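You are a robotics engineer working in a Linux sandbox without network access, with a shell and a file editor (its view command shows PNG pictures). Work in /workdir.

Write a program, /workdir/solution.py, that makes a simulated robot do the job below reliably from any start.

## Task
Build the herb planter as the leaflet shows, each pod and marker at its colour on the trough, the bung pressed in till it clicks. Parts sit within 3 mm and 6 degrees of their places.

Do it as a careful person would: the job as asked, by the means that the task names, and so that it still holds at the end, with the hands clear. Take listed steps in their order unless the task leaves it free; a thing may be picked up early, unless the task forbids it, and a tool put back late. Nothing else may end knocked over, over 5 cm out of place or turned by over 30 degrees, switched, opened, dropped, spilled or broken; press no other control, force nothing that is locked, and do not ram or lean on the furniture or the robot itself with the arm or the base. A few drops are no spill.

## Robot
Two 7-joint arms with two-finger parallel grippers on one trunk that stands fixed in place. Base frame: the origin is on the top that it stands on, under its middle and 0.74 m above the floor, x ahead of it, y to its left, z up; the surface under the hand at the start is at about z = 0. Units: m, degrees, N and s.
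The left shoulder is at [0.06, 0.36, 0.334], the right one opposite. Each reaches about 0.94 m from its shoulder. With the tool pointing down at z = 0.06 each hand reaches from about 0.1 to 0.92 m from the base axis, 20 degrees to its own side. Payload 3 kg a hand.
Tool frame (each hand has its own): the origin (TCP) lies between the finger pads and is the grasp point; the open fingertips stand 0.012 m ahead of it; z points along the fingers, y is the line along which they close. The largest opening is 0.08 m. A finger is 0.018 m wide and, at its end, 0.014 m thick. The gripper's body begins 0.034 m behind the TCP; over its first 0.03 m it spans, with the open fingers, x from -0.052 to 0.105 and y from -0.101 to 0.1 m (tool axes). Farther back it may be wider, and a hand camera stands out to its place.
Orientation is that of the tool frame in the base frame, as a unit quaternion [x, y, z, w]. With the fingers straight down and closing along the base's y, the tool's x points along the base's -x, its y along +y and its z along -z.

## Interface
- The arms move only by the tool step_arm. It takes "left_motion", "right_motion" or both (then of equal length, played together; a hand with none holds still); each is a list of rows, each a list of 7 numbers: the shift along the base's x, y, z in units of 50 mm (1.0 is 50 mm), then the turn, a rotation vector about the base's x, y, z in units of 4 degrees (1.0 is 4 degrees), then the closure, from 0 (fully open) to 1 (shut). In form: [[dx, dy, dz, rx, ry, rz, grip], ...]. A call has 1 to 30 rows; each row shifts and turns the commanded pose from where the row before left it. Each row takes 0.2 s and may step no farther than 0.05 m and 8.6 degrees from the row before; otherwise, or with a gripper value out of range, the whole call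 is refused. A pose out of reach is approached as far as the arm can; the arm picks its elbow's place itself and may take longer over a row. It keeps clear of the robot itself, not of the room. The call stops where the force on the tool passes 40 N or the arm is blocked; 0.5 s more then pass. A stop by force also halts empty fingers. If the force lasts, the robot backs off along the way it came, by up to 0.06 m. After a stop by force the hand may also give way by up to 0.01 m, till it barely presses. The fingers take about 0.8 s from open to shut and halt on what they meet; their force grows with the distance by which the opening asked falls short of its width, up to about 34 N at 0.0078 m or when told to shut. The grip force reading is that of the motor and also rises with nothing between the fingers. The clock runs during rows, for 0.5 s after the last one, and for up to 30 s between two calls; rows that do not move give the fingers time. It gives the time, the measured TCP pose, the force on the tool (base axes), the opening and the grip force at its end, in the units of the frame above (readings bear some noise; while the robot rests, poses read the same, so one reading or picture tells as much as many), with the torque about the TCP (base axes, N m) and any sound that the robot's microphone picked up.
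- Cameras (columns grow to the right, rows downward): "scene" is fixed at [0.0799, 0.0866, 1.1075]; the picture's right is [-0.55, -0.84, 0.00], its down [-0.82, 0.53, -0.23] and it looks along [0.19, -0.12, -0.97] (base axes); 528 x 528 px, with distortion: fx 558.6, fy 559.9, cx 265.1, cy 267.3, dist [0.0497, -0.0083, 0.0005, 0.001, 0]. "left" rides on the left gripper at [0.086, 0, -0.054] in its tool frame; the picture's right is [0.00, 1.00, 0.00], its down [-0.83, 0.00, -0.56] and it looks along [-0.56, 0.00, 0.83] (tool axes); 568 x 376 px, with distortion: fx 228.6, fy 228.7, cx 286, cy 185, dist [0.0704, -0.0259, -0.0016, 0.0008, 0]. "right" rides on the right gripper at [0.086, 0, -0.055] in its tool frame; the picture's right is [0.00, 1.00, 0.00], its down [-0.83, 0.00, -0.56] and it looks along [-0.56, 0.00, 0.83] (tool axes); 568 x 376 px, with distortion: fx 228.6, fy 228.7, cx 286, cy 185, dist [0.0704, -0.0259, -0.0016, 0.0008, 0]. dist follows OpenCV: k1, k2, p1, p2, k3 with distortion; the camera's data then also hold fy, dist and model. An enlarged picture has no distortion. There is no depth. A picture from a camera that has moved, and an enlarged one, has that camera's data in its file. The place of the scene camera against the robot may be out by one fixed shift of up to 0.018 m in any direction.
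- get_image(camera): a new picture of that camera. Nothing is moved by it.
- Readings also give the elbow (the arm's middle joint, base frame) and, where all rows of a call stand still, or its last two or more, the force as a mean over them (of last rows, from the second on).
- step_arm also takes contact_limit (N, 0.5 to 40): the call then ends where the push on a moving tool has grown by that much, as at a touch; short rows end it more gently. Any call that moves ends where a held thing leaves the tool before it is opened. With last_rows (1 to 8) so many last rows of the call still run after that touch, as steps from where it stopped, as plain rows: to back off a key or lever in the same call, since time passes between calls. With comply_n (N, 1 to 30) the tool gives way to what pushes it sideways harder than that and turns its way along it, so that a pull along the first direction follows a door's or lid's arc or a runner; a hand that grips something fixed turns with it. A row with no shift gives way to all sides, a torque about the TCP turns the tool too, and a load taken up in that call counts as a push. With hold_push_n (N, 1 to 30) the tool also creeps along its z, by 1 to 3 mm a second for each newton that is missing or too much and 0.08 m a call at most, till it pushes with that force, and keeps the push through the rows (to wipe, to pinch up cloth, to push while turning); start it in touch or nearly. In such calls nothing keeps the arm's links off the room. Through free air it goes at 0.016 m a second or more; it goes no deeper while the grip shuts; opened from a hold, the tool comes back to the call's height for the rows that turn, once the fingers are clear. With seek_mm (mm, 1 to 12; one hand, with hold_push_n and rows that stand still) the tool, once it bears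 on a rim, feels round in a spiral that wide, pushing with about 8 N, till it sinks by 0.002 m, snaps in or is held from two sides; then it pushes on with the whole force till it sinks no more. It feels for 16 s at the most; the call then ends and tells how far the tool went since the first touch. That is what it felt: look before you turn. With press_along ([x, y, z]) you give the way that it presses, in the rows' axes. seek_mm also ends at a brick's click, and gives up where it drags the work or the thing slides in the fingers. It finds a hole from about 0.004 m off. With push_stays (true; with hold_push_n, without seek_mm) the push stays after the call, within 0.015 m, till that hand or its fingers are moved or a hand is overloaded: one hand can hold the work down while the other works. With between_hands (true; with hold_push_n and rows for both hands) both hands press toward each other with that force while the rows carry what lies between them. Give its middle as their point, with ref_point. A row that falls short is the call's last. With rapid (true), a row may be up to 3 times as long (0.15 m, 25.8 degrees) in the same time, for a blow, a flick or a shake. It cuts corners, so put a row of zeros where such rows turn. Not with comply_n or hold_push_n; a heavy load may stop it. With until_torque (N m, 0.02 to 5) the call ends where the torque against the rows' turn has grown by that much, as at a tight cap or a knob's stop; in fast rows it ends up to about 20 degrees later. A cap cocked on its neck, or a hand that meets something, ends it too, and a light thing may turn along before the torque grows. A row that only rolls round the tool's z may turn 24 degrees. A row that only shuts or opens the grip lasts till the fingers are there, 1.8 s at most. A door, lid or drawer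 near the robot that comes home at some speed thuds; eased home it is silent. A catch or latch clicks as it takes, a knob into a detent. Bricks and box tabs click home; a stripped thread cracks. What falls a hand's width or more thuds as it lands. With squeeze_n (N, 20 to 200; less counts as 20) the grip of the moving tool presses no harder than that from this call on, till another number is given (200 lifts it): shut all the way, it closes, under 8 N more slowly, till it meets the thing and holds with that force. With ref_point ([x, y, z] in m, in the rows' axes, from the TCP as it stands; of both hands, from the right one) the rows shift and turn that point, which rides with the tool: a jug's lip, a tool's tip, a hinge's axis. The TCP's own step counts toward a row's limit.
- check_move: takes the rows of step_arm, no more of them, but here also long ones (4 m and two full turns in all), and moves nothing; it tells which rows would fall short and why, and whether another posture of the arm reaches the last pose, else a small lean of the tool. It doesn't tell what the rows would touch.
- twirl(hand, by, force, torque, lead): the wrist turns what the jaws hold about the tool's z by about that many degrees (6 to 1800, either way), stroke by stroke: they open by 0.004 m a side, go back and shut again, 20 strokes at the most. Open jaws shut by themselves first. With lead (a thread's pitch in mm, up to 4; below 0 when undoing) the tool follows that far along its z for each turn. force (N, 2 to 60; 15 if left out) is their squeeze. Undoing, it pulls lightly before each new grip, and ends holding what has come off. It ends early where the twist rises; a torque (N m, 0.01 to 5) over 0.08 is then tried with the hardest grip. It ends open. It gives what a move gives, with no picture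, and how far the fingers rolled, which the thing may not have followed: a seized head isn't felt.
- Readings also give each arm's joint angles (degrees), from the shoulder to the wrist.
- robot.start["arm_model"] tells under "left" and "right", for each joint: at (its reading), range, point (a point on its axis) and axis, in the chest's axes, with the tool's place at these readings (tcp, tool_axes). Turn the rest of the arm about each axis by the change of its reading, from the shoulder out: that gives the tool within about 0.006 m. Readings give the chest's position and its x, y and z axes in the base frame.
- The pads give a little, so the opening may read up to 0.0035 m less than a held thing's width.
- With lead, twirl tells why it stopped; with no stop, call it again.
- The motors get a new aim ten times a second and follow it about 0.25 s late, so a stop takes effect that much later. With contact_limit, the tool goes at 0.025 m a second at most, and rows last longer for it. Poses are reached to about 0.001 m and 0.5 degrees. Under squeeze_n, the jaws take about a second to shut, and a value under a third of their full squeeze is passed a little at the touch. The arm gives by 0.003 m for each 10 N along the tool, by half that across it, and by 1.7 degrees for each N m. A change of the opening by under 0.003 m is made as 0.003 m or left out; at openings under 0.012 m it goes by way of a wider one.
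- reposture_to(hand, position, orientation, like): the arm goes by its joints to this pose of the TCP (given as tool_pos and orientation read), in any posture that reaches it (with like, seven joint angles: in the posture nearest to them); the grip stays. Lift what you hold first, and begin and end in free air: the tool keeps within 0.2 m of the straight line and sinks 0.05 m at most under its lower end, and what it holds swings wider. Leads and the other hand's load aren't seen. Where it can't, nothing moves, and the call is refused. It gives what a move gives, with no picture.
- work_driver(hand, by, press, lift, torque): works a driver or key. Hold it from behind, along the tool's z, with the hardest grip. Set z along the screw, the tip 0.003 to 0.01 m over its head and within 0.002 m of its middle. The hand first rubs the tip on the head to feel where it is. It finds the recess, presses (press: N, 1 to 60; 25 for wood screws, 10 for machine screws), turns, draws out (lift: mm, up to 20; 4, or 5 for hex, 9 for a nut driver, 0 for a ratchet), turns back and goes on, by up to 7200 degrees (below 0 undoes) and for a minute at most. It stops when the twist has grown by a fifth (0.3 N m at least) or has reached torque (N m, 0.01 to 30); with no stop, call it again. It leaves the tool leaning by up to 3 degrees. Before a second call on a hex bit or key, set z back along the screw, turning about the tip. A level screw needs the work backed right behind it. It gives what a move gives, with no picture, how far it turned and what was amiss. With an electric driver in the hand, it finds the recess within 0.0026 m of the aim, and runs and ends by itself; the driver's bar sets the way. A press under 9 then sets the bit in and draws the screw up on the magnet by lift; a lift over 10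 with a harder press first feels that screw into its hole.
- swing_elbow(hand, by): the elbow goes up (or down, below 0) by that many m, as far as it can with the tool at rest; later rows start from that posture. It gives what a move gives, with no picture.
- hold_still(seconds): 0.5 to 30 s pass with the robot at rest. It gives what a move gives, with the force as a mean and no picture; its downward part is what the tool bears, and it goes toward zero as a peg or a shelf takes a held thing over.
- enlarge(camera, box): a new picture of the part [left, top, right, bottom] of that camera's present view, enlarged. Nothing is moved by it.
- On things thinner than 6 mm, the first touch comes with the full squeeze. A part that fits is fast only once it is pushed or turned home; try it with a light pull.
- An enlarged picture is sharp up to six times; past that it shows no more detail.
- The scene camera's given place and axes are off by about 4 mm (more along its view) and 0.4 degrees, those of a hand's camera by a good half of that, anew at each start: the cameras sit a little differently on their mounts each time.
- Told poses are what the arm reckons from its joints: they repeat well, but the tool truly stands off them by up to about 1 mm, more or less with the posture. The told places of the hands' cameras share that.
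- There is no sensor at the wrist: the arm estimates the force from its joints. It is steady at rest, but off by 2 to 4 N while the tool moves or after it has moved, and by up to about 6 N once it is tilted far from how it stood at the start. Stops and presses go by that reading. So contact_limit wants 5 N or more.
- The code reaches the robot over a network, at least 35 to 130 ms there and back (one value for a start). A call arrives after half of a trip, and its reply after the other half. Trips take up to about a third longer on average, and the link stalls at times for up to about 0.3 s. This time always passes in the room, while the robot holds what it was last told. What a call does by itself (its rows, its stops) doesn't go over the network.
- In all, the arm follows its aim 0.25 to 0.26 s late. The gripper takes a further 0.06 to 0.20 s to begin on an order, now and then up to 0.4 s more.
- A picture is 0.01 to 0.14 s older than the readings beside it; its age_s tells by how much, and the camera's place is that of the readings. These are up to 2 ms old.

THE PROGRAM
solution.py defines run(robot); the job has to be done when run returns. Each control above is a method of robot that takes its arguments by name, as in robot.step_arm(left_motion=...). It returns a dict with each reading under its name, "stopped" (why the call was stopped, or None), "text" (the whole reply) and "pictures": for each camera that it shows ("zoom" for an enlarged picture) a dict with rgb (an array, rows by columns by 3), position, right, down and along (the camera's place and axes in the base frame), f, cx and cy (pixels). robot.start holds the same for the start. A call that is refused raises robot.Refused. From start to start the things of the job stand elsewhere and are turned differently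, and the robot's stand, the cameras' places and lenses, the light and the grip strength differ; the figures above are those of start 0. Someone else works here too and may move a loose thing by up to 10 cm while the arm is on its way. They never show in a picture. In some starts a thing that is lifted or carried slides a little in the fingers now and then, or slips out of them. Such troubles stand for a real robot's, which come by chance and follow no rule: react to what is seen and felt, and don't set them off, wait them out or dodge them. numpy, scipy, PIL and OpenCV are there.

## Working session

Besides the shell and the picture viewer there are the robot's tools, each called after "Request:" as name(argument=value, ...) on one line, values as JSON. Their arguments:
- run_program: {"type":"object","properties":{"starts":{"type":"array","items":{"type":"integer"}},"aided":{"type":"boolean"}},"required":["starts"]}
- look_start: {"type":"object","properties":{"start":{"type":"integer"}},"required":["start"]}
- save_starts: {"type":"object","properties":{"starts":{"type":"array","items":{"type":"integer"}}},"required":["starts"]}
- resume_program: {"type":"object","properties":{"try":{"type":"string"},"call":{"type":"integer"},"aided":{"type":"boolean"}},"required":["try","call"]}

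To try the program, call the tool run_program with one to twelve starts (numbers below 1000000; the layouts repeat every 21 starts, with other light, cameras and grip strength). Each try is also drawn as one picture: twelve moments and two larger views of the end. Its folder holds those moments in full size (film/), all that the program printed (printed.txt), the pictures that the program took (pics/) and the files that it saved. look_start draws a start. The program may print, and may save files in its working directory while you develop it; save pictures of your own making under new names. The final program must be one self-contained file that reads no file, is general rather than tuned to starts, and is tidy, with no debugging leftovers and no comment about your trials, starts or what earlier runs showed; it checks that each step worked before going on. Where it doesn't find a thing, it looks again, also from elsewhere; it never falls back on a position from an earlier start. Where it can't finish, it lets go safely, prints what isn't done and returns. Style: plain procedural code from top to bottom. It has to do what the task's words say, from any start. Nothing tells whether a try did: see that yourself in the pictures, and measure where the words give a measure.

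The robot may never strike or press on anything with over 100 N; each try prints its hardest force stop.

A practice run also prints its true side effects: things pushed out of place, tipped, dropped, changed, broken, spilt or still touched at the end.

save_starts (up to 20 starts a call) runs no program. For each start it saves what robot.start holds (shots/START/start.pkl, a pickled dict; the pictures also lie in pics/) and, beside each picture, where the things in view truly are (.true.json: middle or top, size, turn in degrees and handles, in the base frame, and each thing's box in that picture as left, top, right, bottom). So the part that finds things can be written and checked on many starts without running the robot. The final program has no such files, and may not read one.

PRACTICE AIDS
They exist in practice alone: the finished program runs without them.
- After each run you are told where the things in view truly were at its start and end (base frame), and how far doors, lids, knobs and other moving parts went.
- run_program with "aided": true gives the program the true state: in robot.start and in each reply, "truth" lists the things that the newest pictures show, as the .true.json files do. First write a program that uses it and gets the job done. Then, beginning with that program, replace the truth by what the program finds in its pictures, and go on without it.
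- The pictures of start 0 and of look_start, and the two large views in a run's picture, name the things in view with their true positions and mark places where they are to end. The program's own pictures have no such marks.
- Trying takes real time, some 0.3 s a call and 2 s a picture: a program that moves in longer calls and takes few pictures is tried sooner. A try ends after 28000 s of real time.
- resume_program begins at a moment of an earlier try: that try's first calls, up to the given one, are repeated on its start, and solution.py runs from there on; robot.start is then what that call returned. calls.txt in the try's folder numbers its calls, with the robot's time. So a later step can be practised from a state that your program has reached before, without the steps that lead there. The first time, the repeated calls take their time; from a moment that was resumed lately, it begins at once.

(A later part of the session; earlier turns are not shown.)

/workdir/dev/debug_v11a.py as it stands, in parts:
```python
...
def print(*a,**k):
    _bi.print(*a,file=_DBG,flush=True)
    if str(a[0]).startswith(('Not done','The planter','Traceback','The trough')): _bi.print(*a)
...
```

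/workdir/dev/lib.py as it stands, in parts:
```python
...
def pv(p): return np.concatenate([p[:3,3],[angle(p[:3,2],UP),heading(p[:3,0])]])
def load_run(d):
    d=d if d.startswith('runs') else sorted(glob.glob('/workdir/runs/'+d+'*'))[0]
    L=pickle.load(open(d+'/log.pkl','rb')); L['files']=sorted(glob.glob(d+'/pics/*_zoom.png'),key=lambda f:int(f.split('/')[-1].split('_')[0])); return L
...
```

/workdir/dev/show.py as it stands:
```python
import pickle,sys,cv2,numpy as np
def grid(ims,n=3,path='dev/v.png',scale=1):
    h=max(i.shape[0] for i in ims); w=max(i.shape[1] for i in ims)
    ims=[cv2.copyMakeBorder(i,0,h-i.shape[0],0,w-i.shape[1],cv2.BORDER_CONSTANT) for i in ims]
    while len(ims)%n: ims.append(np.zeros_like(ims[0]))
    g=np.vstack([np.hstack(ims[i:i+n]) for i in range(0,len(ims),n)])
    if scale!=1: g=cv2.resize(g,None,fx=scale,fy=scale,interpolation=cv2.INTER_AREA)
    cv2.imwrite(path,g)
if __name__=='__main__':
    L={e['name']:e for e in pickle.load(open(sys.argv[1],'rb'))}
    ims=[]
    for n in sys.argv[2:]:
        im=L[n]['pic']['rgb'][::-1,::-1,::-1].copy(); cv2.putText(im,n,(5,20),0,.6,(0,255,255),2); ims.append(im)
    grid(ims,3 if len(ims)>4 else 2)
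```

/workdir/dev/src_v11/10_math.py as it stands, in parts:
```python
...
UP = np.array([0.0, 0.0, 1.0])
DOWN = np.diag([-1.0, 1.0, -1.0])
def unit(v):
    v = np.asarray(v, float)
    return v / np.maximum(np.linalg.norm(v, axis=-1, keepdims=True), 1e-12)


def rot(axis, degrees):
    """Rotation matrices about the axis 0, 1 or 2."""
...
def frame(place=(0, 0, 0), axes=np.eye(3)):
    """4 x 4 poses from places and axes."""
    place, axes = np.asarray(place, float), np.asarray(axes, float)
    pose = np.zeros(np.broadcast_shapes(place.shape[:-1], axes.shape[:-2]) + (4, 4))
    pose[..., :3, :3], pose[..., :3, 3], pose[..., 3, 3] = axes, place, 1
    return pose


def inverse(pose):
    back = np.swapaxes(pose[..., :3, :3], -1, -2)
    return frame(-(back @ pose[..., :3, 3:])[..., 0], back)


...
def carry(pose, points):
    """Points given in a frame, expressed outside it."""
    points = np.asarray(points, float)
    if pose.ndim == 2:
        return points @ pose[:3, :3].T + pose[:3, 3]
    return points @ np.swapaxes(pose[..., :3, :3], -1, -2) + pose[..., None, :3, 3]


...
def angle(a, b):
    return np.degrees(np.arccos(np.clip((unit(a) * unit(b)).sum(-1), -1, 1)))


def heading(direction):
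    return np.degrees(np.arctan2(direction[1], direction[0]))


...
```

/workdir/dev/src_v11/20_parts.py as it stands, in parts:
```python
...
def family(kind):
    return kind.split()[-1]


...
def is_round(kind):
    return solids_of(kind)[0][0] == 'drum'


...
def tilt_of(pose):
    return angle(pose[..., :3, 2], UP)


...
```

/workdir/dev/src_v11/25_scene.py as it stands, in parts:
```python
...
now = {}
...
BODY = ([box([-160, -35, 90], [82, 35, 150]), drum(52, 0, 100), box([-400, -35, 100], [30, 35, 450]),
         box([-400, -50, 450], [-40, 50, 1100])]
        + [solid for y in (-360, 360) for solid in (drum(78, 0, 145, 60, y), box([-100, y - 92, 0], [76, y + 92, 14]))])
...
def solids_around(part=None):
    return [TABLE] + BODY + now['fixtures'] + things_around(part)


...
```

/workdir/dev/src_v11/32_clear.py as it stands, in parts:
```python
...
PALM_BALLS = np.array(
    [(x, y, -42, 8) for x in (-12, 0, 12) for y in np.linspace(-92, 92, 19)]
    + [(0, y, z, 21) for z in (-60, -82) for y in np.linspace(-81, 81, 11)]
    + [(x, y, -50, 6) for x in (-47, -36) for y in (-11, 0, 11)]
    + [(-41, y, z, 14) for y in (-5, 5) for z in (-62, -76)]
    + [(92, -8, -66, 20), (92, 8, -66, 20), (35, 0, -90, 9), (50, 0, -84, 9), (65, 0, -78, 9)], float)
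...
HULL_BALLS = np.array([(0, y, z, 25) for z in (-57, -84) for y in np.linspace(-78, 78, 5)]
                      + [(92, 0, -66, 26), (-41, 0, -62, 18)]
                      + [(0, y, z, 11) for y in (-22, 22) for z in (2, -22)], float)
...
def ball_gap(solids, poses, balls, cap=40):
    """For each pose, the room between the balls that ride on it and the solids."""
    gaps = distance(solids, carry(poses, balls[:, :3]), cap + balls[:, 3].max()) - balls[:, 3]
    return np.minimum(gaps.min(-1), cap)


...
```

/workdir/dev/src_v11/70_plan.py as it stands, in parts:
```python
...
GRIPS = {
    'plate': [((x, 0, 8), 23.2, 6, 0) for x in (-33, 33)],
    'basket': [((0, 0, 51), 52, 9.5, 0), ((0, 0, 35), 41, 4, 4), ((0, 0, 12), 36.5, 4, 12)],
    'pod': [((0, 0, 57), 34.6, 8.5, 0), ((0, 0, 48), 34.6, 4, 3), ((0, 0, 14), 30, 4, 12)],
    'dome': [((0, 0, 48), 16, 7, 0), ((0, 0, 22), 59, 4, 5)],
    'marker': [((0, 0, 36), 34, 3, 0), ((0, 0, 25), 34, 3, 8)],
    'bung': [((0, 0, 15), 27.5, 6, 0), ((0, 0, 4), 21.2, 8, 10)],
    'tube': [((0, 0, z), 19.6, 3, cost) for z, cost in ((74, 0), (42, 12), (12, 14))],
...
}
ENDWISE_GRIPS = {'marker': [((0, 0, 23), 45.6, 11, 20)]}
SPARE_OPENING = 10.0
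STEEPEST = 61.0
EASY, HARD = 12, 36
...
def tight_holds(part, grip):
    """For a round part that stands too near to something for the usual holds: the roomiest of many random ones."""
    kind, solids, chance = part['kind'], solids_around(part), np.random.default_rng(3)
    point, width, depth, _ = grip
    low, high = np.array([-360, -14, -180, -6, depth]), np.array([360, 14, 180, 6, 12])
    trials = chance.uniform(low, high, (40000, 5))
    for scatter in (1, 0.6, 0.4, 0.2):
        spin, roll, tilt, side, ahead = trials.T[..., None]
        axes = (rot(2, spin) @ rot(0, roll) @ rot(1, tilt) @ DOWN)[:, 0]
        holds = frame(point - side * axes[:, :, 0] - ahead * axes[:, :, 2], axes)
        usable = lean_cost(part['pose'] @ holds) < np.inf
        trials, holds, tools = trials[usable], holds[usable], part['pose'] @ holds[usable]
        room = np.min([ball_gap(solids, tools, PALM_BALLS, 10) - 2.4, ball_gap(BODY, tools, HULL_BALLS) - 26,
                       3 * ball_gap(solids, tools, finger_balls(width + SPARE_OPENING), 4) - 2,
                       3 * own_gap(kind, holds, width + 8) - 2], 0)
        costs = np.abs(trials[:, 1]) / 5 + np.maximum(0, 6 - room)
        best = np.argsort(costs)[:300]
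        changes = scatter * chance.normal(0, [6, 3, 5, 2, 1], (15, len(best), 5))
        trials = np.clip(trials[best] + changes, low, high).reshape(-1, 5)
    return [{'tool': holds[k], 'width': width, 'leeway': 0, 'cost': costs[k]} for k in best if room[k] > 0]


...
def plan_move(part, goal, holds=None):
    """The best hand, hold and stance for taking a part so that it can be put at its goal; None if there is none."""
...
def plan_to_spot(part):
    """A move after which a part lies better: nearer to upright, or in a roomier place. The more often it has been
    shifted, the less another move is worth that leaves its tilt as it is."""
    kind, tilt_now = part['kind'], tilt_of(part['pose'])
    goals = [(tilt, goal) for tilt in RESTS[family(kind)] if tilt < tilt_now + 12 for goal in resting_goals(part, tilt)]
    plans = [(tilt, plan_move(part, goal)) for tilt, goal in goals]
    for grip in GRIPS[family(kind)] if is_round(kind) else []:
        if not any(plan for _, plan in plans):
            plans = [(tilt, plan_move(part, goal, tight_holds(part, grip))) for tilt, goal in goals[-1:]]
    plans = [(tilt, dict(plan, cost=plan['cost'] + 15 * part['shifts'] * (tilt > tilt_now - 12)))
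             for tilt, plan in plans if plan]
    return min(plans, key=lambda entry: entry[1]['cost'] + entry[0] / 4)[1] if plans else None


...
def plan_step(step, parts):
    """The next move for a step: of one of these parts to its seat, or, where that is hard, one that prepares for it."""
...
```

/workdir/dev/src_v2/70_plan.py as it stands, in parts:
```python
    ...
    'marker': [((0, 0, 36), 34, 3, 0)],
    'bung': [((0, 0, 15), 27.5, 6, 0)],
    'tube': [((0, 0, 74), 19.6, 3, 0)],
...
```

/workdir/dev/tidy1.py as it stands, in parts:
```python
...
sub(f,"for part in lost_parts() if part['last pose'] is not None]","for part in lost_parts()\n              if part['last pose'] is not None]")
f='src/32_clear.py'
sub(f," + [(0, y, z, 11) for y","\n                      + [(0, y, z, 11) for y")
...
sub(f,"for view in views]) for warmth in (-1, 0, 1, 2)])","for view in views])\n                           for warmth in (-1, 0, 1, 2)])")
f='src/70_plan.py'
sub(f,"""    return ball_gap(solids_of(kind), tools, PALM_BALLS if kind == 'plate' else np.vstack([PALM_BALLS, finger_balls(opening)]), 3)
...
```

```bash
cd /workdir && cat src/20_parts.py src/25_scene.py; python3 dev/t193b.py 2>&1 | tail -30
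```

```text
# ---------------------------------------------------------------- the kit

HERBS = ('green', 'purple', 'yellow')
TOP = 72.0
MAT_TOP = 10.0
PITCH = 66.0
POST_PLACES = [(148, 8), (-148, 8)]


def slab(length, width, bottom, top, x=0, y=0):
    return box([x - length / 2, y - width / 2, bottom], [x + length / 2, y + width / 2, top])


def hole(radius, height, x=0, y=0):
    return 'mark', drum(radius, height - 0.02, height + 0.02, x, y)


# Each kind of part as coloured pieces, standing upright on its own origin. A mark is drawn on a face.
PIECES = {
    'trough': [('trough', slab(330, 105, TOP - 0.1, TOP)), ('mark', slab(200.7, 58.7, TOP, TOP + 0.02, 0, 8)),
               hole(7.18, TOP, -148, 8), hole(7.18, TOP, 148, 8),
               hole(10.9, TOP, -121, -30), hole(10.07, TOP, 121, -30),
               *[('mark', slab(12.5, 4.5, TOP, TOP + 0.02, k * PITCH, -39)) for k in (-1, 0, 1)]],
    'plate': [('cream', slab(199.8, 57.6, 0, 15))] + [hole(21.4, z, k * PITCH) for k in (-1, 0, 1) for z in (0, 15)],
    'basket': [('black', drum(25.9, 47, 55)), ('black', drum(16.95, 0, 47, top_radius=21)), hole(19.45, 55)],
    'dome': [('cream', drum(8, 39, 51.6)), ('cream', drum(8, 51.6, 53, top_radius=6.5)), ('clear', drum(29.5, 0, 34)),
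             ('clear', drum(29.5, 34, 39, top_radius=24))],
    'bung': [('orange', drum(13.75, 8, 19.6)), ('orange', drum(13.75, 19.6, 20.6, top_radius=12.75)),
             ('orange', drum(10.6, 1.5, 8)), ('orange', drum(9.1, 0, 1.5, top_radius=10.6))],
    'tube': [('teal', drum(7.2, 0, 84)), ('glass', drum(9.8, 0.3, 83.7))],
    'float': [('red', drum(6.3, 80.2, 100)), ('red', drum(4.1, 78, 80.2, top_radius=6.3)), ('red', drum(2.4, 22, 78)),
              ('white', drum(6.7, 1, 22)), ('white', drum(5.7, 0, 1, top_radius=6.7))],
    'post': [('wood', drum(7, 2, 158)), ('wood', drum(5.5, 0, 2, top_radius=7)), ('wood', drum(4, 158, 168.5)),
             ('wood', drum(4, 168.5, 170, top_radius=2.7))],
    'bar': [('white', slab(330, 32, 0, 13)), ('mark', slab(240, 8, 13.4, 13.42)),
            *[hole(4.57, z, x) for x in (-148, 148) for z in (0, 13)]],
}
for herb in HERBS:
    PIECES[herb + ' pod'] = [(herb, drum(17.4, 54, 62)), (herb, drum(17.4, 62, 63, top_radius=16.3)),
                             ('brown', drum(17.38, 43, 54)), ('brown', drum(13.6, 1, 43, top_radius=17.38)),
                             ('brown', drum(12.5, 0, 1, top_radius=13.6))]
    PIECES[herb + ' marker'] = [(herb, slab(33.8, 3.5, 16.25, 45.8)), (herb, slab(12, 3.5, 0.2, 16.25))]


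def solids_of(kind):
    return [solid for colour, solid in PIECES[kind] if colour != 'mark']


@lru_cache(None)
def corners_of(kind):
    """The corners of the box that just holds a part."""
    halves = [(at[:3, 3], size if shape == 'box' else np.array([size[:2].max(), size[:2].max(), size[2]]))
              for shape, at, size in solids_of(kind)]
    ends = np.min([middle - half for middle, half in halves], 0), np.max([middle + half for middle, half in halves], 0)
    return np.array([[ends[i][0], ends[j][1], ends[k][2]] for i in (0, 1) for j in (0, 1) for k in (0, 1)])


def middle_of(kind):
    return corners_of(kind).mean(0)


def span_of(kind):
    return np.ptp(corners_of(kind), axis=0).max()


# The mat, the stands of the lamp bar, the holders and what stands in them, in the frame of the trough as it is found.
GROUND = [slab(779, 299, -5, MAT_TOP, 0, 2)] + [slab(14, 24, 10, 48, u, 117.3) for u in (-125, 125)]
HOLDERS = [drum(13, 10, 28, -290, 72), drum(13, 10, 28, -355, 72),
           drum(12, 10, 28, -355, -28), drum(15, 10, 28, -355, -93),
           *[slab(42, 14, 10, 27, -290, v) for v in (2, -53, -108)],
           *[drum(22, 10, 19, -225, v) for v in (-92.5, -17.5, 57.5)]]
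HOLDER_PLACES = {'post': [(-290, 72, 10), (-355, 72, 10)], 'float': [(-355, -28, 10)], 'tube': [(-355, -93, 10)],
                 'marker': [(-290, v, 11) for v in (2, -53, -108)], 'bar': [(0, 117.3, 49)]}
TROUGH_WALLS = [box([-165, -52.5, 0], [165, -21.4, TOP]), box([-165, 37.4, 0], [165, 52.5, TOP]), slab(330, 105, 0, 18),
                box([-165, -52.5, 0], [-100.4, 52.5, TOP]), box([100.4, -52.5, 0], [165, 52.5, TOP])]

# Where each kind belongs on the trough (the height of its bottom) and the height of the rim that it has to pass.
SEAT_HEIGHTS = {'plate': (66, TOP), 'basket': (35, 81), 'pod': (39, 90), 'dome': (81, 102), 'marker': (56, TOP),
                'bung': (64, TOP), 'tube': (18, TOP), 'float': (18, 102), 'post': (18, TOP), 'bar': (176, 188)}

# The parts that stand out of the finished trough, where they can be knocked off.
STANDING = ('dome', 'marker', 'float', 'post')

# The tilts at which each kind can come to rest.
RESTS = {'plate': [0, 90], 'basket': [0, 80, 180], 'pod': [0, 84, 180], 'dome': [0, 90, 139], 'marker': [0, 90],
         'bung': [0, 61, 90, 180], 'tube': [0, 90], 'float': [0, 90], 'post': [0, 90], 'bar': [0, 90, 180]}


def family(kind):
    return kind.split()[-1]


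def nearest_rest(kind, tilt):
    return min(RESTS[family(kind)], key=lambda rest: abs(rest - tilt))


def depth_of(kind):
    """How far a part goes down from the rim to its seat."""
    bottom, rim = SEAT_HEIGHTS[family(kind)]
    return rim - bottom


def is_round(kind):
    return solids_of(kind)[0][0] == 'drum'


@lru_cache(None)
def surface_of(kind, spacing=5.0):
    """Points all over a part's surface."""
    clouds = []
    for shape, at, size in solids_of(kind):
        steps = [np.linspace(-1, 1, int(2 * half / spacing) + 2) for half in size]
        if shape == 'box':
            cloud = np.stack(np.meshgrid(*steps), -1).reshape(-1, 3)
            cloud = cloud[np.abs(cloud).max(1) == 1] * size
        else:
            around = np.linspace(0, 2 * np.pi, 4 * int(1.5 * size[0] / spacing + 2), endpoint=False)
            rings = [(np.interp(z, [-1, 1], size[:2]), z * size[2]) for z in steps[2]]
            rings += [(share * size[k], z * size[2]) for k, z in enumerate((-1, 1)) for share in (0.3, 0.65)]
            cloud = np.array([(r * np.cos(a), r * np.sin(a), z) for r, z in rings for a in around])
        clouds.append(carry(at, cloud))
    return np.vstack(clouds)


def tilt_of(pose):
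    return angle(pose[..., :3, 2], UP)


def resting(kind, tilt, yaw, spot):
    """A part's pose with its middle over a spot and its lowest point at the spot's height."""
    axes = rot(2, yaw) @ rot(0, tilt)
    place = np.array(spot, float) - axes @ middle_of(kind)
    place[2] = spot[2] - (surface_of(kind) @ axes[2]).min()
    return frame(place, axes)
# ---------------------------------------------------------------- what stands where

# What is known at the moment: the robot's last readings, the hands' state and the things' poses.
now = {}

# The robot's own fixed parts, the table, and the space below, beyond and above that travelling arms stay out of.
BODY = ([box([-160, -35, 90], [82, 35, 150]), drum(52, 0, 100), box([-400, -35, 100], [30, 35, 450]),
         box([-400, -50, 450], [-40, 50, 1100])]
        + [solid for y in (-360, 360) for solid in (drum(78, 0, 145, 60, y), box([-100, y - 92, 0], [76, y + 92, 14]))])
TABLE = box([-400, -1200, -100], [1000, 1200, 0])
FENCE = [box([100, -700, 0], [700, 500, 76]), box([790, -1200, 0], [1300, 1200, 1500]),
         box([-400, -1200, 920], [1300, 1200, 1500])]

# Room left for the kit and the leaflet until they have been seen. The leaflet is always the last of the fixtures.
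UNSEEN = [box([140, -600, 0], [520, 400, 110]), box([320, 80, 0], [460, 400, 185]),
          box([520, -450, 0], [800, 300, 200]), box([570, -450, 0], [800, 300, 320])]


class Setback(Exception):
    """Something did not go as planned, and the step has to be tried afresh."""


def things_around(part=None):
    """The trough and the parts whose places are known, but for one, as solids."""
    solids = [] if now['trough'] is None else placed(now['trough'], TROUGH_WALLS)
    for other in now['parts']:
        if other is not part and other['pose'] is not None:
            solids += placed(other['pose'], solids_of(other['kind']))
    return solids


def leaflet_solids():
    return now['fixtures'][-1:]


def solids_around(part=None):
    return [TABLE] + BODY + now['fixtures'] + things_around(part)


def lost_parts():
    return [part for part in now['parts'] if part['pose'] is None]


def parts_at(step):
    return [part for part in now['parts'] if part['seat'] is step]


def doubt(families):
    """Has the seated parts of some families checked again."""
    for part in now['parts']:
        part['checked'] &= family(part['kind']) not in families


def haunts():
    """The columns of space in which the lost parts were last seen."""
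    clouds = [carry(part['last pose'], corners_of(part['kind'])) for part in lost_parts()
              if part['last pose'] is not None]
    return [box([*(cloud.min(0)[:2] - 5), 0], np.minimum(cloud.max(0) + 5, [1e4, 1e4, 190])) for cloud in clouds]


def box_of(part):
    return carry(part['pose'], corners_of(part['kind']))


def lose(part, why):
    part.update({'last pose': part['pose'], 'pose': None, 'seat': None, 'searches': 0})
    raise Setback('the %s %s' % (part['kind'], why))


def support_gap(part, pose):
    """How far a part in this pose floats over what could bear it; negative where it sinks in. In the opening that
    it was bound for, it can be at any height, unless another one sits there by now."""
    if part['bound for'] and all(other is part for other in parts_at(part['bound for'])):
        x, y, z = (pose - seat_pose(part['bound for']))[:3, 3]
        if np.hypot(x, y) < 10 and -4 < z < depth_of(part['kind']) and tilt_of(pose) < 30:
            return 0
    bearers = [TABLE] + BODY + placed(now['mat'], GROUND) + leaflet_solids() + things_around(part)
    cores = [at[:3, 3] for _, at, _ in solids_of(part['kind'])]
    return distance(bearers, carry(pose, np.vstack([surface_of(part['kind']), cores])), 30).min()


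def settled(part):
    """The pose in which a part that has been let go comes to rest."""
    kind, pose = part['kind'], part['pose']
    tilt = nearest_rest(kind, tilt_of(pose))
    axes = tip_onto(pose[:3, 2], rot(2, heading(pose[:3, 2])) @ rot(1, tilt) @ UP) @ pose[:3, :3]
    rest = frame(carry(pose, middle_of(kind)) - axes @ middle_of(kind), axes)
    return shifted(rest, -UP * support_gap(part, rest))


def seat_pose(step):
    return now['trough'] @ frame([*step['place'], SEAT_HEIGHTS[family(step['kind'])][0]])


def sits_at(step, pose):
    """Whether a part in this pose has both of its ends at a step's seat, as nearly as the cameras can tell."""
    kind, on_seat = step['kind'], inverse(seat_pose(step)) @ pose
    ends = np.outer([0, 1], [0, 0, corners_of(kind)[-1, 2]]) if is_round(kind) else corners_of(kind)
    misses = [np.linalg.norm(carry(on_seat, ends @ rot(2, half_turn)) - ends, axis=1) for half_turn in (0, 180)]
    return tilt_of(on_seat) < 5 and any(miss.mean() < 3.5 and miss.max() < 6 for miss in misses)


def load_balls(kind, in_hand):
    points = carry(in_hand, surface_of(kind, 11.0))
    return np.hstack([points, np.full((len(points), 1), 2.0)])


def set_trough(pose):
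    """Notes the trough's pose; the parts that sit on it go along."""
    for part in now['parts']:
        if part['seat'] is not None:
            part['pose'] = pose @ inverse(now['trough']) @ part['pose']
    now['trough'] = pose
start
(0, 0, 4) -1 hull> 16 2479 cover 5.1 [235.4  -0.  -25.   -1.    6.9] palm 10.0 yaw 55
(0, 0, 4) -1 hull> 22 963 cover 4.9 [221.    0.2 -29.6   4.    6.6] palm 6.4 yaw 41
(0, 0, 4) -1 hull> 26 393 cover 4.0 [245.6   1.5 -29.2  -1.1   8. ] palm 5.9 yaw 65
(0, 0, 4) -1 hull> 30 82 cover 3.5 [237.7   0.2 -29.8  -4.5   8.1] palm 3.1 yaw 58
(0, 0, 4) 1 hull> 16 1049 cover 5.5 [70.  -0.4 53.3 -3.5  6. ] palm 4.1 yaw -110
(0, 0, 4) 1 hull> 22 269 cover 4.2 [73.6  0.6 58.8 -3.3  7.8] palm 3.2 yaw -105
(0, 0, 4) 1 hull> 26 66 cover 3.2 [72.1  6.1 58.1 -3.8  8.8] palm 3.9 yaw -98
(0, 0, 14) -1 hull> 16 633 cover 4.9 [225.7   2.1 -25.6   3.9   6.7] palm 4.0 yaw 45
(0, 0, 14) -1 hull> 22 118 cover 3.6 [222.3   0.4 -25.8  -0.9   8.4] palm 3.2 yaw 42
(0, 0, 14) -1 hull> 26 11 cover 1.2 [212.4   7.4 -25.7   1.9  10.8] palm 5.5 yaw 29
(0, 0, 14) 1 hull> 16 75 cover 4.9 [80.6  0.5 51.1 -3.7  6.8] palm 2.7 yaw -99
(0, 0, 14) 1 hull> 22 3 cover 1.4 [74.2  6.8 52.7 -5.9  9.6] palm 2.9 yaw -97
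pushed
(0, 0, 4) -1 hull> 16 105 cover 3.5 [237.7   0.2 -29.8  -4.5   8.1] palm 3.1 yaw 58
(0, 0, 4) 1 hull> 16 11 cover 1.5 [67.9  4.2 56.3 -4.3 10.5] palm 4.4 yaw -106
used 29.37240982055664 5.190528869628906
```

```bash
cd /workdir && export OMP_NUM_THREADS=1 OPENBLAS_NUM_THREADS=1 && cp -r src /tmp/src_before_C && python3 - <<'E'
import re
p='src/32_clear.py'; s=open(p).read()
s=s.replace("+ [(92, 0, -66, 26), (-41, 0, -62, 18)]","+ [(92, 0, -66, 26), (-41, -11, -62, 18), (-41, 11, -62, 18)]")
open(p,'w').write(s)
p='src/70_plan.py'; s=open(p).read()
s=s.replace("'bung': [((0, 0, 15), 27.5, 6, 0), ((0, 0, 4), 21.2, 8, 10)],","'bung': [((0, 0, 15), 27.5, 6, 0), ((0, 0, 11), 27.5, 7, 6), ((0, 0, 4), 21.2, 8, 40)],")
s=s.replace("point, width, depth, _ = grip","point, width, depth, cost = grip")
s=s.replace("""        costs = np.abs(trials[:, 1]) / 5 + np.maximum(0, 6 - room)
""","""        roll, side, ahead = np.abs(trials[:, [1, 3, 4]]).T
        cover = np.min([9 - side, 12 - ahead, (17.5 - side - ahead) / np.sqrt(2)], 0)
        costs = cost + roll / 5 + np.maximum(0, 6 - room) + 2 * np.maximum(0, 4 - cover)
""")
s=s.replace("""        if not any(plan for _, plan in plans):
            plans = [(tilt, plan_move(part, goal, tight_holds(part, grip))) for tilt, goal in goals[-1:]]
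""","""        if not any(plan and plan['cost'] < 2 * HARD for _, plan in plans):
            plans += [(tilt, plan_move(part, goal, tight_holds(part, grip))) for tilt, goal in goals[-1:]]
""")
open(p,'w').write(s)
E
cat > dev/t193c.py <<'E'
exec(open('/workdir/dev/lib.py').read())
import sys
for run in sys.argv[1:]:
  L=load_run(run)
  S=[(st,s) for st,s,H in L['saves'] if st['kind']=='bung']
  now.clear(); now.update(pickle.loads(S[0][1])); part=[p for p in now['parts'] if p['kind']=='bung'][0]
  step=dict(S[0][0])
  t=time.time()
  plan=plan_step(step,[part])
  print(run,pv(part['pose']),'%.0fs'%(time.time()-t))
  if plan:
    tool=plan['tool']; h=plan['hold']
    print('   ',plan['hand'],'cost %.1f'%plan['cost'],'w',h['width'],'hc %.1f'%h['cost'],'tcp',tool[:3,3].round(1),'lean %.0f'%angle(tool[:3,2],-UP),'slope %.1f'%(90-angle(tool[:3,1],UP)),'yaw %.0f'%heading(tool[:3,0]),'axis pt in tool',carry(inverse(h['tool']),[0,0,11]).round(1),'hull %.1f'%ball_gap(BODY,tool,HULL_BALLS),'palm %.1f'%ball_gap(solids_around(part),tool,PALM_BALLS), 'seat' if plan['goal']['step'] else 'spot tilt %s'%np.unique(tilt_of(plan['goal']['poses']).round()))
  else: print('   NO PLAN')
E
ls -d runs/*_start{4,25,46,67,88,109,130,151,172,193,319} | while read d; do [ -f $d/log.pkl ] && echo $d; done
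```

```text
runs/029_start4
runs/032_start25
runs/034_start46
runs/035_start67
runs/035_start88
runs/041_start46
runs/057_start151
runs/060_start172
runs/072_start319
runs/075_start193
```

```bash
cd /workdir && export OMP_NUM_THREADS=1 OPENBLAS_NUM_THREADS=1 && (python3 dev/t193c.py 075_start193 072_start319 2>&1 | tail & python3 dev/t193c.py 060_start172 057_start151 2>&1 | tail; wait); for r in 072_start319 060_start172 057_start151; do grep -n -i "bung" runs/$r/debug.txt | head -12 | cut -c1-170; done
```

```text
060_start172 [ 116.7  -251.46   20.23  179.99    9.63] 58s
    left cost 129.7 w 21.2 hc 43.5 tcp [ 122.4 -243.4   23.3] lean 30 slope 0.0 yaw 55 axis pt in tool [-1.5  0.  17.1] hull 30.8 palm 4.4 spot tilt [ 80.  90. 100. 114.]
057_start151 [ 116.93 -251.62   20.41  180.     26.78] 60s
    right cost 104.5 w 21.2 hc 43.5 tcp [ 119.1 -244.9   26.2] lean 60 slope -0.0 yaw -108 axis pt in tool [-11.1   0.   14.5] hull 26.4 palm 4.5 spot tilt [ 80.  90. 100. 114.]
075_start193 [ 118.47 -250.59   21.03  179.99  151.69] 66s
    left cost 90.0 w 27.5 hc 13.4 tcp [ 121.9 -243.8   15.8] lean 27 slope 0.8 yaw 62 axis pt in tool [-4.1  0.   8.6] hull 27.8 palm 2.4 spot tilt [156. 170. 180.]
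072_start319 [ 117.56 -251.18   20.99  179.99   76.95] 57s
    left cost 101.3 w 27.5 hc 10.0 tcp [ 119.8 -241.6   17. ] lean 30 slope 0.0 yaw 77 axis pt in tool [-5.  0. 11.] hull 26.6 palm 2.5 spot tilt [ 80.  90. 100. 114.]
3:    plate 0.77 | basket 0.55 | basket 0.55 | basket 0.50 | green pod 0.55 | purple pod 0.58 | yellow pod 0.69 | dome 0.64 | dome 0.59 t17 | dome 0.53 | green marker 0.7
192:[ 797 124] INJECTED MOVE bung dome [ 248.53 -340.27   10.69]
193:[ 797 124] == bung: left cost 94 lean 30 yaw 47 at [ 118. -251.   21.  180.   77.] STAGE (30s)
197:[ 840 125] == bung: left cost 105 lean 30 yaw 70 at [ 117. -251.   22.  180.  145.] STAGE (32s)
205:[ 914 129] == bung: right cost 41 lean 54 yaw 41 at [ 254. -411.   24.   90.  -30.]  (50s)
207:Setback: the bung has to be taken another way.
208:[ 954 130] == bung: right cost 35 lean 37 yaw 32 at [ 262. -405.   19.   61.  -29.]  (7s)
3:    plate 0.63 | basket 0.43 | basket 0.41 | basket 0.38 | green pod 0.46 | purple pod 0.48 | yellow pod 0.60 | dome 0.56 | dome 0.46 t16 | dome 0.43 | green marker 0.6
209:[1157 172] == bung: left cost 96 lean 30 yaw 55 at [ 117. -251.   20.  180.   10.] STAGE (27s)
216:[1228 176] == bung: right cost 41 lean 54 yaw 42 at [ 253. -411.   23.   90.  -30.]  (47s)
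3:    plate 0.65 | basket 0.53 | basket 0.50 | basket 0.46 | green pod 0.48 | purple pod 0.49 | yellow pod 0.61 | dome 0.65 | dome 0.56 t17 | dome 0.52 | green marker 0.5
175:[ 735 120] == bung: left cost 72 lean 30 yaw 57 at [ 117. -252.   20.  180.   27.] STAGE (34s)
188:[ 827 127] == bung: right cost 27 lean 53 yaw 120 at [ 303. -411.   23.   90.   30.]  (1s)
```

```bash
cd /workdir && grep -h "STAGE" runs/0[67]*/debug.txt | grep "==" | sed -E 's/.*== ([a-z ]+): ([a-z]+) cost ([0-9]+).*/\3 \1/' | awk '{k=$NF; b=int($1/12)*12; c[k" "b]++} END{for(x in c) print x, c[x]}' | sort -k1,1 -k2,2n | tr '\n' ';'; echo; grep "STAGE" runs/0[67]*/debug.txt | grep -E "cost (7[2-9]|[89][0-9]|1[0-9][0-9]) " | cut -c1-150 | head -30
```

```text
basket 24 1;basket 36 2;basket 48 14;basket 60 12;basket 72 2;bung 36 2;bung 48 3;bung 60 4;bung 72 1;bung 84 4;bung 96 3;dome 24 1;dome 36 1;dome 48 1;dome 72 1;dome 84 1;dome 96 1;dome 108 1;dome 132 1;dome 144 1;dome 156 1;dome 168 1;dome 192 1;marker 48 1;pod 36 6;pod 48 3;tube 24 5;tube 72 1;
runs/060_start172/debug.txt:[1157 172] == bung: left cost 96 lean 30 yaw 55 at [ 117. -251.   20.  180.   10.] STAGE (27s)
runs/061_start300/debug.txt:[1046 152] == bung: left cost 72 lean 21 yaw 175 at [ 165. -256.   11.    0.   56.] STAGE (18s)
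runs/061_start306/debug.txt:[ 980 142] == bung: left cost 93 lean 3 yaw -11 at [ 204. -307.   10.    0.  144.] STAGE (15s)
runs/071_start312/debug.txt:[ 684 109] == tube: right cost 77 lean 22 yaw -27 at [185. 264.   9.   0. 153.] STAGE (21s)
runs/072_start319/debug.txt:[ 797 124] == bung: left cost 94 lean 30 yaw 47 at [ 118. -251.   21.  180.   77.] STAGE (30s)
runs/072_start319/debug.txt:[ 840 125] == bung: left cost 105 lean 30 yaw 70 at [ 117. -251.   22.  180.  145.] STAGE (32s)
runs/072_start321/debug.txt:[1437 209] == dome: right cost 73 lean 8 yaw -30 at [ 364. -493.   11.    0.    0.] STAGE (17s)
runs/072_start321/debug.txt:[1488 214] == dome: right cost 88 lean 7 yaw -30 at [ 364. -493.   11.    0.   -0.] STAGE (19s)
runs/072_start321/debug.txt:[1543 220] == dome: right cost 103 lean 7 yaw -30 at [ 364. -492.   11.    0.   -0.] STAGE (18s)
runs/072_start321/debug.txt:[1595 225] == dome: right cost 118 lean 7 yaw -30 at [ 364. -492.   11.    0.   -0.] STAGE (18s)
runs/072_start321/debug.txt:[1646 230] == dome: right cost 133 lean 7 yaw -30 at [ 364. -492.   11.    0.   -0.] STAGE (18s)
runs/072_start321/debug.txt:[1697 235] == dome: right cost 148 lean 8 yaw -30 at [ 364. -492.   11.    0.    0.] STAGE (18s)
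runs/072_start321/debug.txt:[1751 241] == dome: right cost 163 lean 8 yaw -30 at [ 364. -492.   11.    0.    0.] STAGE (18s)
runs/072_start321/debug.txt:[1803 246] == dome: right cost 178 lean 8 yaw -30 at [ 364. -492.   11.    0.    0.] STAGE (18s)
runs/072_start321/debug.txt:[1853 251] == dome: right cost 193 lean 8 yaw -30 at [ 364. -492.   11.    0.    0.] STAGE (18s)
runs/075_start183/debug.txt:[1482 162] == basket: right cost 81 lean 52 yaw 96 at [ 380. -283.  135.  180.   51.] STAGE (13s)
runs/075_start183/debug.txt:[1580 171] == basket: right cost 82 lean 45 yaw -99 at [ 380. -282.  135.  180.  111.] STAGE (13s)
runs/075_start193/debug.txt:[ 779 119] == bung: left cost 95 lean 30 yaw 47 at [ 118. -251.   21.  180.  152.] STAGE (32s)
runs/075_start193/debug.txt:[ 822 120] == bung: left cost 106 lean 30 yaw 72 at [ 118. -252.   21.  180.  177.] STAGE (30s)
runs/075_start193/debug.txt:[ 875 122] == bung: right cost 87 lean 60 yaw -108 at [ 118. -252.   21.  180. -168.] STAGE (32s)
```

```bash
cd /workdir && cat dev/tail.py | head -120; sed -n 186,204p runs/072_start319/debug.txt | cut -c1-200
```

```text
# ======== development logging
import pickle as _pk, time as _tm, traceback as _tb
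np.set_printoptions(precision=2,suppress=True,linewidth=190)
import builtins as _bi
_DBG=open('debug.txt','w')
def print(*a,**k):
    _bi.print(*a,file=_DBG,flush=True)
    if str(a[0]).startswith(('Not done','The planter','Traceback','The trough')): _bi.print(*a)
_LOG={'views':[],'fits':[],'events':[]}
_LOUD=[False]; _KEYS=set()
def _t(): return '[%4d %3d]'%(now['readings'].get('t',0),len(_LOG['views']))
def _pv(p): return np.concatenate([p[:3,3],[tilt_of(p),heading(p[:3,0])]])
def _d(a,b): return np.concatenate([(inverse(a)@b)[:3,3],Rotation.from_matrix((inverse(a)@b)[:3,:3]).as_rotvec(degrees=True)])
def _state(): return {k:_pk.loads(_pk.dumps(now.get(k))) for k in ('parts','mat','trough','fixtures','camera fix','colour cast','ruled out')}
def _wrap(name,before=None,after=None):
    f=globals()[name]
    def g(*a,**k):
        c=before(*a,**k) if before else None
        r=f(*a,**k)
        if after: after(r,c,*a,**k)
        return r
    globals()[name]=g
def _photo(v,c,*a):
    v['id']=len(_LOG['views']); _LOG['views'].append({k:x for k,x in v.items() if k not in('rgb','smooth')})
_wrap('photograph',after=_photo)
def _note(r,c,reply):
    s={k:v for k,v in reply.items() if k not in _KEYS and not k.startswith('stopped in')} if _KEYS and 'left_tool_pos' in reply else None
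    if not _KEYS: _KEYS.update(reply); _KEYS.update(['stopped','text','pictures','truth','stops so far']+[h+x for h in HANDS for x in ('_mean force'," joints allow a turn about the tool's z of")])
    if reply.get('stopped') or s: print(_t(),'     stopped:',str(reply.get('stopped')).replace('the force on the tool changed by as much as was asked','touch').split('; the commanded')[0][:160],s or '')
    if 'text' in reply: _LOG['events'].append((len(_LOG['views']),reply['text'],reply.get('truth')))
_wrap('note',after=_note)
def _ev(tag,part,views,**k): _LOG['fits'].append(dict(tag=tag,kind=part['kind'],pose=part['pose'],idx=[p is part for p in now['parts']].index(True),views=[v['id'] for v in views],state=_state(),**k))
def _survey(r,c):
    if now['trough'] is None: return print('survey failed')
    print(_t(),'survey',r,_pv(now['trough']),now['colour cast'],{h:_d(np.eye(4),now['camera fix'][h]) for h in HANDS})
    print('   ',' | '.join('%s %s'%(p['kind'],'LOST' if p['pose'] is None else '%.2f'%p['score']+(' t%d'%tilt_of(p['pose']) if tilt_of(p['pose'])>2 else '')) for p in now['parts'])); _LOG['world']=_state()
_wrap('survey',after=_survey)
_wrap('plan_step',before=lambda s,p:_tm.process_time(),after=lambda r,c,s,p:print(_t(),'== %s: %s cost %.0f lean %.0f yaw %.0f at %s %s (%.0fs)'%(r['part']['kind'],r['hand'],r['cost'],angle(r['tool'][:3,2],-UP),heading(r['tool'][:3,0]),_pv(r['part']['pose']).round(),'' if r['goal']['step'] else 'STAGE',_tm.process_time()-c) if r else '== NO PLAN'))
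def _cred(r,c,views,part,score,pose):
    if r: part['score']=score
_wrap('credible',after=_cred)
_wrap('search',before=lambda p:print(_t(),'search',p['kind'],p['last pose'] is not None and p['last pose'][:3,3]),after=lambda r,c,p:print(_t(),'  found',r and (_pv(p['pose']),'%.2f'%p['score'])))
def _stood(r,c,views,part,score,pose):
    if _LOUD[0]: print(_t(),'   refit %.2f (was %.2f)'%(r[0],part['score']),(r[1]-part['pose'])[:3,3],'tilt %.1f free %.2f/%.1f'%(tilt_of(r[1]),score,tilt_of(pose))); _ev('refit',dict.__call__(part) if 0 else part,views,result=r)
_wrap('grounded',after=_stood)
_r0=refit
def refit(*a):
    _LOUD[0]=True
    try: return _r0(*a)
    finally: _LOUD[0]=False
_wrap('take',after=lambda r,c,plan:print(_t(),'   held %.1f'%plan['part']['width'],_d(inverse(plan['hold']['tool']),plan['part']['in hand'])))
def _lih(r,c,h,views):
    p=now['held'][h]; k=p['kind']; b=np.array([[0,0,0.],[0,0,corners_of(k)[-1,2]]]); d=carry(p['in hand'],b)-carry(c,b)
    print(_t(),'   in hand %.2f bottom %s top %s turn %s'%(_F[-7],d[0],d[1],turn_between(c,p['in hand'])),'SLID' if any(_O[-2:]) else ''); _ev('hand',p,views,prior=c,hand=h)
_wrap('look_in_hand',before=lambda h,v:now['held'][h]['in hand'],after=_lih)
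_wrap('track_trough',before=lambda v,p:now['trough'],after=lambda r,c,v,p:(print(_t(),'   trough %.2f'%_S[0],_d(c,now['trough'])[[0,1,2,5]]),_ev('trough',p,v,result=(0,now['trough']),prior=c)))
def _sink(r,c,h,b):
    p=now['held'][h]; print(_t(),'   sink left %.1f'%r,'F',reading(h,'contact_force'),'off',tool_of(h)[:2,3]-b[:2],'at',carry(inverse(now['trough']),(tool_of(h)@p['in hand'])[:3,3]) if p else '','open %.1f'%opening_of(h))
_wrap('sink',before=lambda h,b:tool_of(h),after=_sink)
def _play(r,c,h,rows,**o):
    if 'hold_push_n' in o or o.get('contact_limit',0)>20: print(_t(),'   push moved',(tool_of(h)-c)[:3,3],'F',reading(h,'contact_force'))
_wrap('play',before=lambda h,*a,**o:tool_of(h),after=_play)
_S=[0]
_F=[]; _O=[0]
_wrap('fit',after=lambda r,c,*a,**k:(_S.__setitem__(0,r[0]),_F.append(r[0])))
_wrap('outdoes',after=lambda r,c,*a:_O.append(r))
_wrap('examine',before=lambda p:(_pv(p['pose']),p['score']),after=lambda r,c,p:print(_t(),'  examine',p['kind'],c[0].round(),'%.2f'%c[1],'->',r and (_pv(p['pose']).round(),'%.2f'%p['score'])))
_wrap('seated_pose',after=lambda r,c,v,p:(print(_t(),'   confirm %.2f'%r[0],_d(p['pose'],r[1]),'' if sits_at(p['seat'],r[1]) else 'OFF'),_ev('confirm',p,v,result=r)))
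_wrap('set_down',before=lambda h:print(_t(),'set down'))
_wrap('regain_trough',before=lambda h:print(_t(),'regain'),after=lambda r,c,h:print(_t(),'  trough now',_pv(now['trough'])))
_run=run
def run(robot):
    try: _run(robot)
    except Exception: _tb.print_exc(); print(_tb.format_exc())
    finally:
        _LOG['end']=_state(); _pk.dump(_LOG,open('log.pkl','wb')); print('cpu %.0f'%_tm.process_time())

_wrap('glide',after=lambda r,c,h,t:print(_t(),'   glide',t[-1][:3,3]))
_wrap('reposture',after=lambda r,c,h,q:(not r or np.abs(q-joints_of(h)).max()>20) and print(_t(),'   reposture',r,q.round(),joints_of(h).round()))
def _save(step):
    s={k:v for k,v in now.items() if k not in('robot','lens')}; s['readings']={k:v for k,v in now['readings'].items() if k not in('pictures','truth','text')}
    s['lens']={h:dict(now['lens'][h],rgb=now['lens'][h]['rgb'].shape) for h in HANDS}
    _LOG.setdefault('saves',[]).append((step,_pk.dumps(s),dict(SEAT_HEIGHTS)))
_wrap('try_step',before=_save)
def _marg(r,c,h,ends,sc):
    low=[(round(float(m)),s[0][1][:3,3].round().tolist()) for m,s in r['margins'] if m<8]
    if low or r['own margin']<0: print(_t(),'   margins',low,'own %.0f'%r['own margin'])
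_wrap('with_margins',after=_marg)
_wrap('joint_route',after=lambda r,c,h,a,b,s:r is None and print(_t(),'   NO ROUTE',h,a.round(),b.round()))
_wrap('doubt',before=lambda f:print(_t(),'LOOK OVER',f,(tool_of('left')@MOUNT['left'])[:3,3]))
[ 766 121]    refit 0.55 (was 0.59) [ 0.27 -0.21  0.86] tilt 0.0 free 0.55/0.2
[ 769 122]    refit 0.60 (was 0.59) [ 0.2  -0.07 -0.55] tilt 0.0 free 0.60/0.2
[ 777 122]    held 15.0 [-0.09 -0.1  -0.09 -0.1   0.16 -0.04]
[ 783 123]    in hand 0.52 bottom [ 0.34  0.72 -0.12] top [ 0.32  0.64 -0.12] turn [-0.08  0.02 -0.  ] 
[ 789 124]    in hand 0.68 bottom [ 0.09  0.03 -0.11] top [ 0.07 -0.08 -0.11] turn [-0.11  0.02  0.  ] 
[ 793 124]    sink left 0.6 F [-1.7  0.7  4.7] off [ 0.04 -0.52] at [260.99 -58.39   9.59] open 15.0
[ 797 124] INJECTED MOVE bung dome [ 248.53 -340.27   10.69]
[ 797 124] == bung: left cost 94 lean 30 yaw 47 at [ 118. -251.   21.  180.   77.] STAGE (30s)
[ 836 125]    refit 0.47 (was 0.55) [-0.07  0.1   0.93] tilt 180.0 free 0.47/178.8
[ 839 125]      stopped: None {'left hand out of reach, approached as far as the arm can': "row 11 (row 11: the arm would meet the robot's body; short by 0.004 m and 0.0 degrees)"}
Setback: the left hand was held up on its way down.
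[ 840 125] == bung: left cost 105 lean 30 yaw 70 at [ 117. -251.   22.  180.  145.] STAGE (32s)
[ 876 126]    refit 0.48 (was 0.55) [ 0.89  0.24 -0.31] tilt 180.0 free 0.48/178.7
[ 881 127]    refit 0.47 (was 0.55) [0.32 0.82 1.24] tilt 180.0 free 0.47/179.1
[ 891 127]    held 19.4 [-0.37  0.02  0.6  -0.2  -0.05 -0.01]
[ 900 128]    in hand 0.53 bottom [-0.88  0.72  0.39] top [-1.1   0.76  0.51] turn [-0.15 -0.69  0.01] 
[ 906 129]    in hand 0.49 bottom [-0.02 -0.02  0.01] top [-0.02 -0.01  0.01] turn [ 0.   -0.01  0.  ] 
[ 909 129]      stopped: stopped in row 9 (left hand): touch 
[ 909 129]    sink left 1.6 F [-0.2  2.1  1.5] off [-0.08 -0.22] at [332.67 -53.47  30.82] open 19.4
```

```bash
cd /workdir && for f in runs/0[5-7]*/debug.txt; do awk -v f=$f '/== /{b=($0 ~ /== bung/); if(b) line=$0} b&&/held [0-9]/{split($0,a,"held "); split(a[2],w," "); if (w[1]<23) print f, w[1], substr(line,11,90)}' $f; done; echo; for f in runs/0[5-7]*/debug.txt; do awk '/== /{b=($0 ~ /== bung/)} b&&/held [0-9]/{split($0,a,"held "); split(a[2],w," "); print int(w[1])}' $f; done | sort -n | uniq -c
```

```text
runs/057_start151/debug.txt 19.1  == bung: left cost 72 lean 30 yaw 57 at [ 117. -252.   20.  180.   27.] STAGE (34s)
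runs/060_start172/debug.txt 19.4  == bung: left cost 96 lean 30 yaw 55 at [ 117. -251.   20.  180.   10.] STAGE (27s)
runs/072_start319/debug.txt 19.4  == bung: left cost 105 lean 30 yaw 70 at [ 117. -251.   22.  180.  145.] STAGE (32s)

      3 19
     68 26
      3 27
```

```bash
cd /workdir && export OMP_NUM_THREADS=1 OPENBLAS_NUM_THREADS=1 && python3 - <<'E'
p='src/70_plan.py'; s=open(p).read()
s=s.replace("'bung': [((0, 0, 15), 27.5, 6, 0), ((0, 0, 11), 27.5, 7, 6), ((0, 0, 4), 21.2, 8, 40)],","'bung': [((0, 0, 15), 27.5, 6, 0)],")
s=s.replace("""ENDWISE_GRIPS = {'marker': [((0, 0, 23), 45.6, 11, 20)]}
""","""ENDWISE_GRIPS = {'marker': [((0, 0, 23), 45.6, 11, 20)]}
TIGHT_GRIPS = {'bung': [((0, 0, 11), 27.5, 6, 0), ((0, 0, 4), 21.2, 6, 0)]}
""")
s=s.replace("""    for grip in GRIPS[family(kind)] if is_round(kind) else []:
        if not any(plan and plan['cost'] < 2 * HARD for _, plan in plans):
            plans += [(tilt, plan_move(part, goal, tight_holds(part, grip))) for tilt, goal in goals[-1:]]
""","""    for grip in TIGHT_GRIPS.get(kind, GRIPS[family(kind)]) if is_round(kind) else []:
        if not any(plan for _, plan in plans):
            holds = tight_holds(part, grip)
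            plans = [(tilt, plan_move(part, goal, holds)) for tilt, goal in goals]
""")
s=s.replace("+ 2 * np.maximum(0, 4 - cover)","+ 3 * np.maximum(0, 4.5 - cover)")
open(p,'w').write(s)
E
(python3 dev/t193c.py 075_start193 072_start319 2>&1 | tail & python3 dev/t193c.py 060_start172 057_start151 2>&1 | tail; wait)
```

```text
060_start172 [ 116.7  -251.46   20.23  179.99    9.63] 29s
    left cost 79.3 w 21.2 hc 5.2 tcp [ 119.5 -245.8   20.5] lean 29 slope 0.2 yaw 64 axis pt in tool [ 0.  -0.  12.9] hull 27.4 palm 3.4 spot tilt [156. 170. 180.]
057_start151 [ 116.93 -251.62   20.41  180.     26.78] 29s
    left cost 84.8 w 21.2 hc 6.9 tcp [ 119.7 -245.    19.3] lean 29 slope 0.8 yaw 66 axis pt in tool [-1.5 -0.1 12.1] hull 27.3 palm 3.0 spot tilt [ 80.  90. 100. 114.]
075_start193 [ 118.47 -250.59   21.03  179.99  151.69] 25s
    left cost 76.8 w 21.2 hc 4.9 tcp [ 121.6 -244.6   20.5] lean 27 slope 0.0 yaw 62 axis pt in tool [-1.3 -0.  12.4] hull 27.2 palm 7.1 spot tilt [156. 170. 180.]
072_start319 [ 117.56 -251.18   20.99  179.99   76.95] 35s
    left cost 95.7 w 21.2 hc 6.3 tcp [ 119.5 -244.5   21.1] lean 30 slope 3.2 yaw 70 axis pt in tool [-0.6 -0.4 13.1] hull 26.3 palm 3.5 spot tilt [ 80.  90. 100. 114.]
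```

```bash
cd /workdir && cat dev/probe.py; ls -dt runs/* | head -3; cat $(ls -dt runs/* | head -1)/printed.txt | head -70
```

```text
import pickle, re
def run(robot):
    begin(robot)
    hand = 'left' if reading('left', 'tool_pos')[1] < -0.15 else 'right'
    start, out = tool_of(hand), []
    print(hand, start[:3, 3], joints_of('left'), joints_of('right'))
    sets = {'left': [(y, l) for y in (30, 45, 60, 75, 90) for l in (-20, -25, -30)],
            'right': [(y, l) for y in (-120, -110, -100, -90) for l in (50, 55, 60)]}[hand]
    for yaw, lean in sets:
        line = []
        for z in (15, 25, 50, 80):
            axes = rot(2, yaw + 180) @ rot(1, lean) @ DOWN
            way = unit(np.array([-58.0, -108.5, 0]))
            far, near = (frame(np.array([118, -251.5, z]) + d * way, axes) for d in (-45, 25))
            rows = [np.concatenate([(b - a)[:3, 3] / 50, turn_between(a, b) / 4, [0.6]]).tolist() for a, b in ((start, far), (far, near))]
            text = robot.check_move(**{hand + '_motion': rows})['text']
            if not out and not line: print(text)
            found = re.findall(r'row (\d)[^\n]*?short by ([\d.]+) m', text)
            out.append((yaw, lean, z, text))
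            line.append(' '.join('%s:%.0f' % (r, 25 - 1000 * float(m)) for r, m in found) or 'ok')
        print(yaw, lean, line)
    pickle.dump((hand, joints_of('left'), joints_of('right'), out), open('probe.pkl', 'wb'))
runs/076_start193
runs/075_start193
runs/075_start183
left [ 120.2 -243.1  124.1] [ 32.2  37.8  42.9 125.6 -62.7   4.6  17.5] [ 29.5 -24.1 -79.9 110.    0.6 105.  -30.8]
left hand would fall short: row 2 (row 2: the arm would meet the robot's body; short by 0.044 m and 0.0 degrees; no clear posture reaches the last pose from here)
30 -20 ['2:-19', '2:-19', '2:-19', '2:-19']
30 -25 ['2:-14', '2:-14', '2:-14', '2:-14']
30 -30 ['2:-10', '2:-10', '2:-10', '2:-10']
45 -20 ['2:-19', '2:-19', '2:-19', '2:-19']
45 -25 ['2:-13', '2:-13', '2:-13', '2:-13']
45 -30 ['2:-7', '2:-7', '2:-7', '2:-7']
60 -20 ['2:-16', '2:-16', '2:-16', '2:-16']
60 -25 ['2:-10', '2:-10', '2:-10', '2:-10']
60 -30 ['2:-4', '2:-4', '2:-4', '2:-4']
75 -20 ['2:-17', '2:-17', '2:-17', '2:-17']
75 -25 ['2:-12', '2:-12', '2:-11', '2:-11']
75 -30 ['2:-7', '2:-7', '2:-7', '2:-7']
90 -20 ['2:-19', '2:-19', '2:-19', '2:-19']
90 -25 ['2:-15', '2:-15', '2:-14', '2:-14']
90 -30 ['2:-9', '2:-9', '2:-9', '2:-9']
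```

```bash
cd /workdir && export OMP_NUM_THREADS=1 OPENBLAS_NUM_THREADS=1 && cat > /tmp/p.py <<'E'
exec(open('/workdir/dev/lib.py').read())
lim={30:(-19,-14,-10),45:(-19,-13,-7),60:(-16,-10,-4),75:(-17,-12,-7),90:(-19,-15,-9)}
way=unit(np.array([-58.0,-108.5,0]))
for yaw,ds in lim.items():
    print(yaw,[round(float(ball_gap(BODY,frame(np.array([118,-251.5,15])+d*way,rot(2,yaw+180)@rot(1,lean)@DOWN),HULL_BALLS)),1) for lean,d in zip((-20,-25,-30),ds)])
E
python3 /tmp/p.py
```

```text
30 [25.5, 26.0, 27.6]
45 [26.4, 26.6, 26.9]
60 [25.8, 26.2, 26.6]
75 [24.9, 26.1, 25.3]
90 [25.6, 27.3, 22.7]
```

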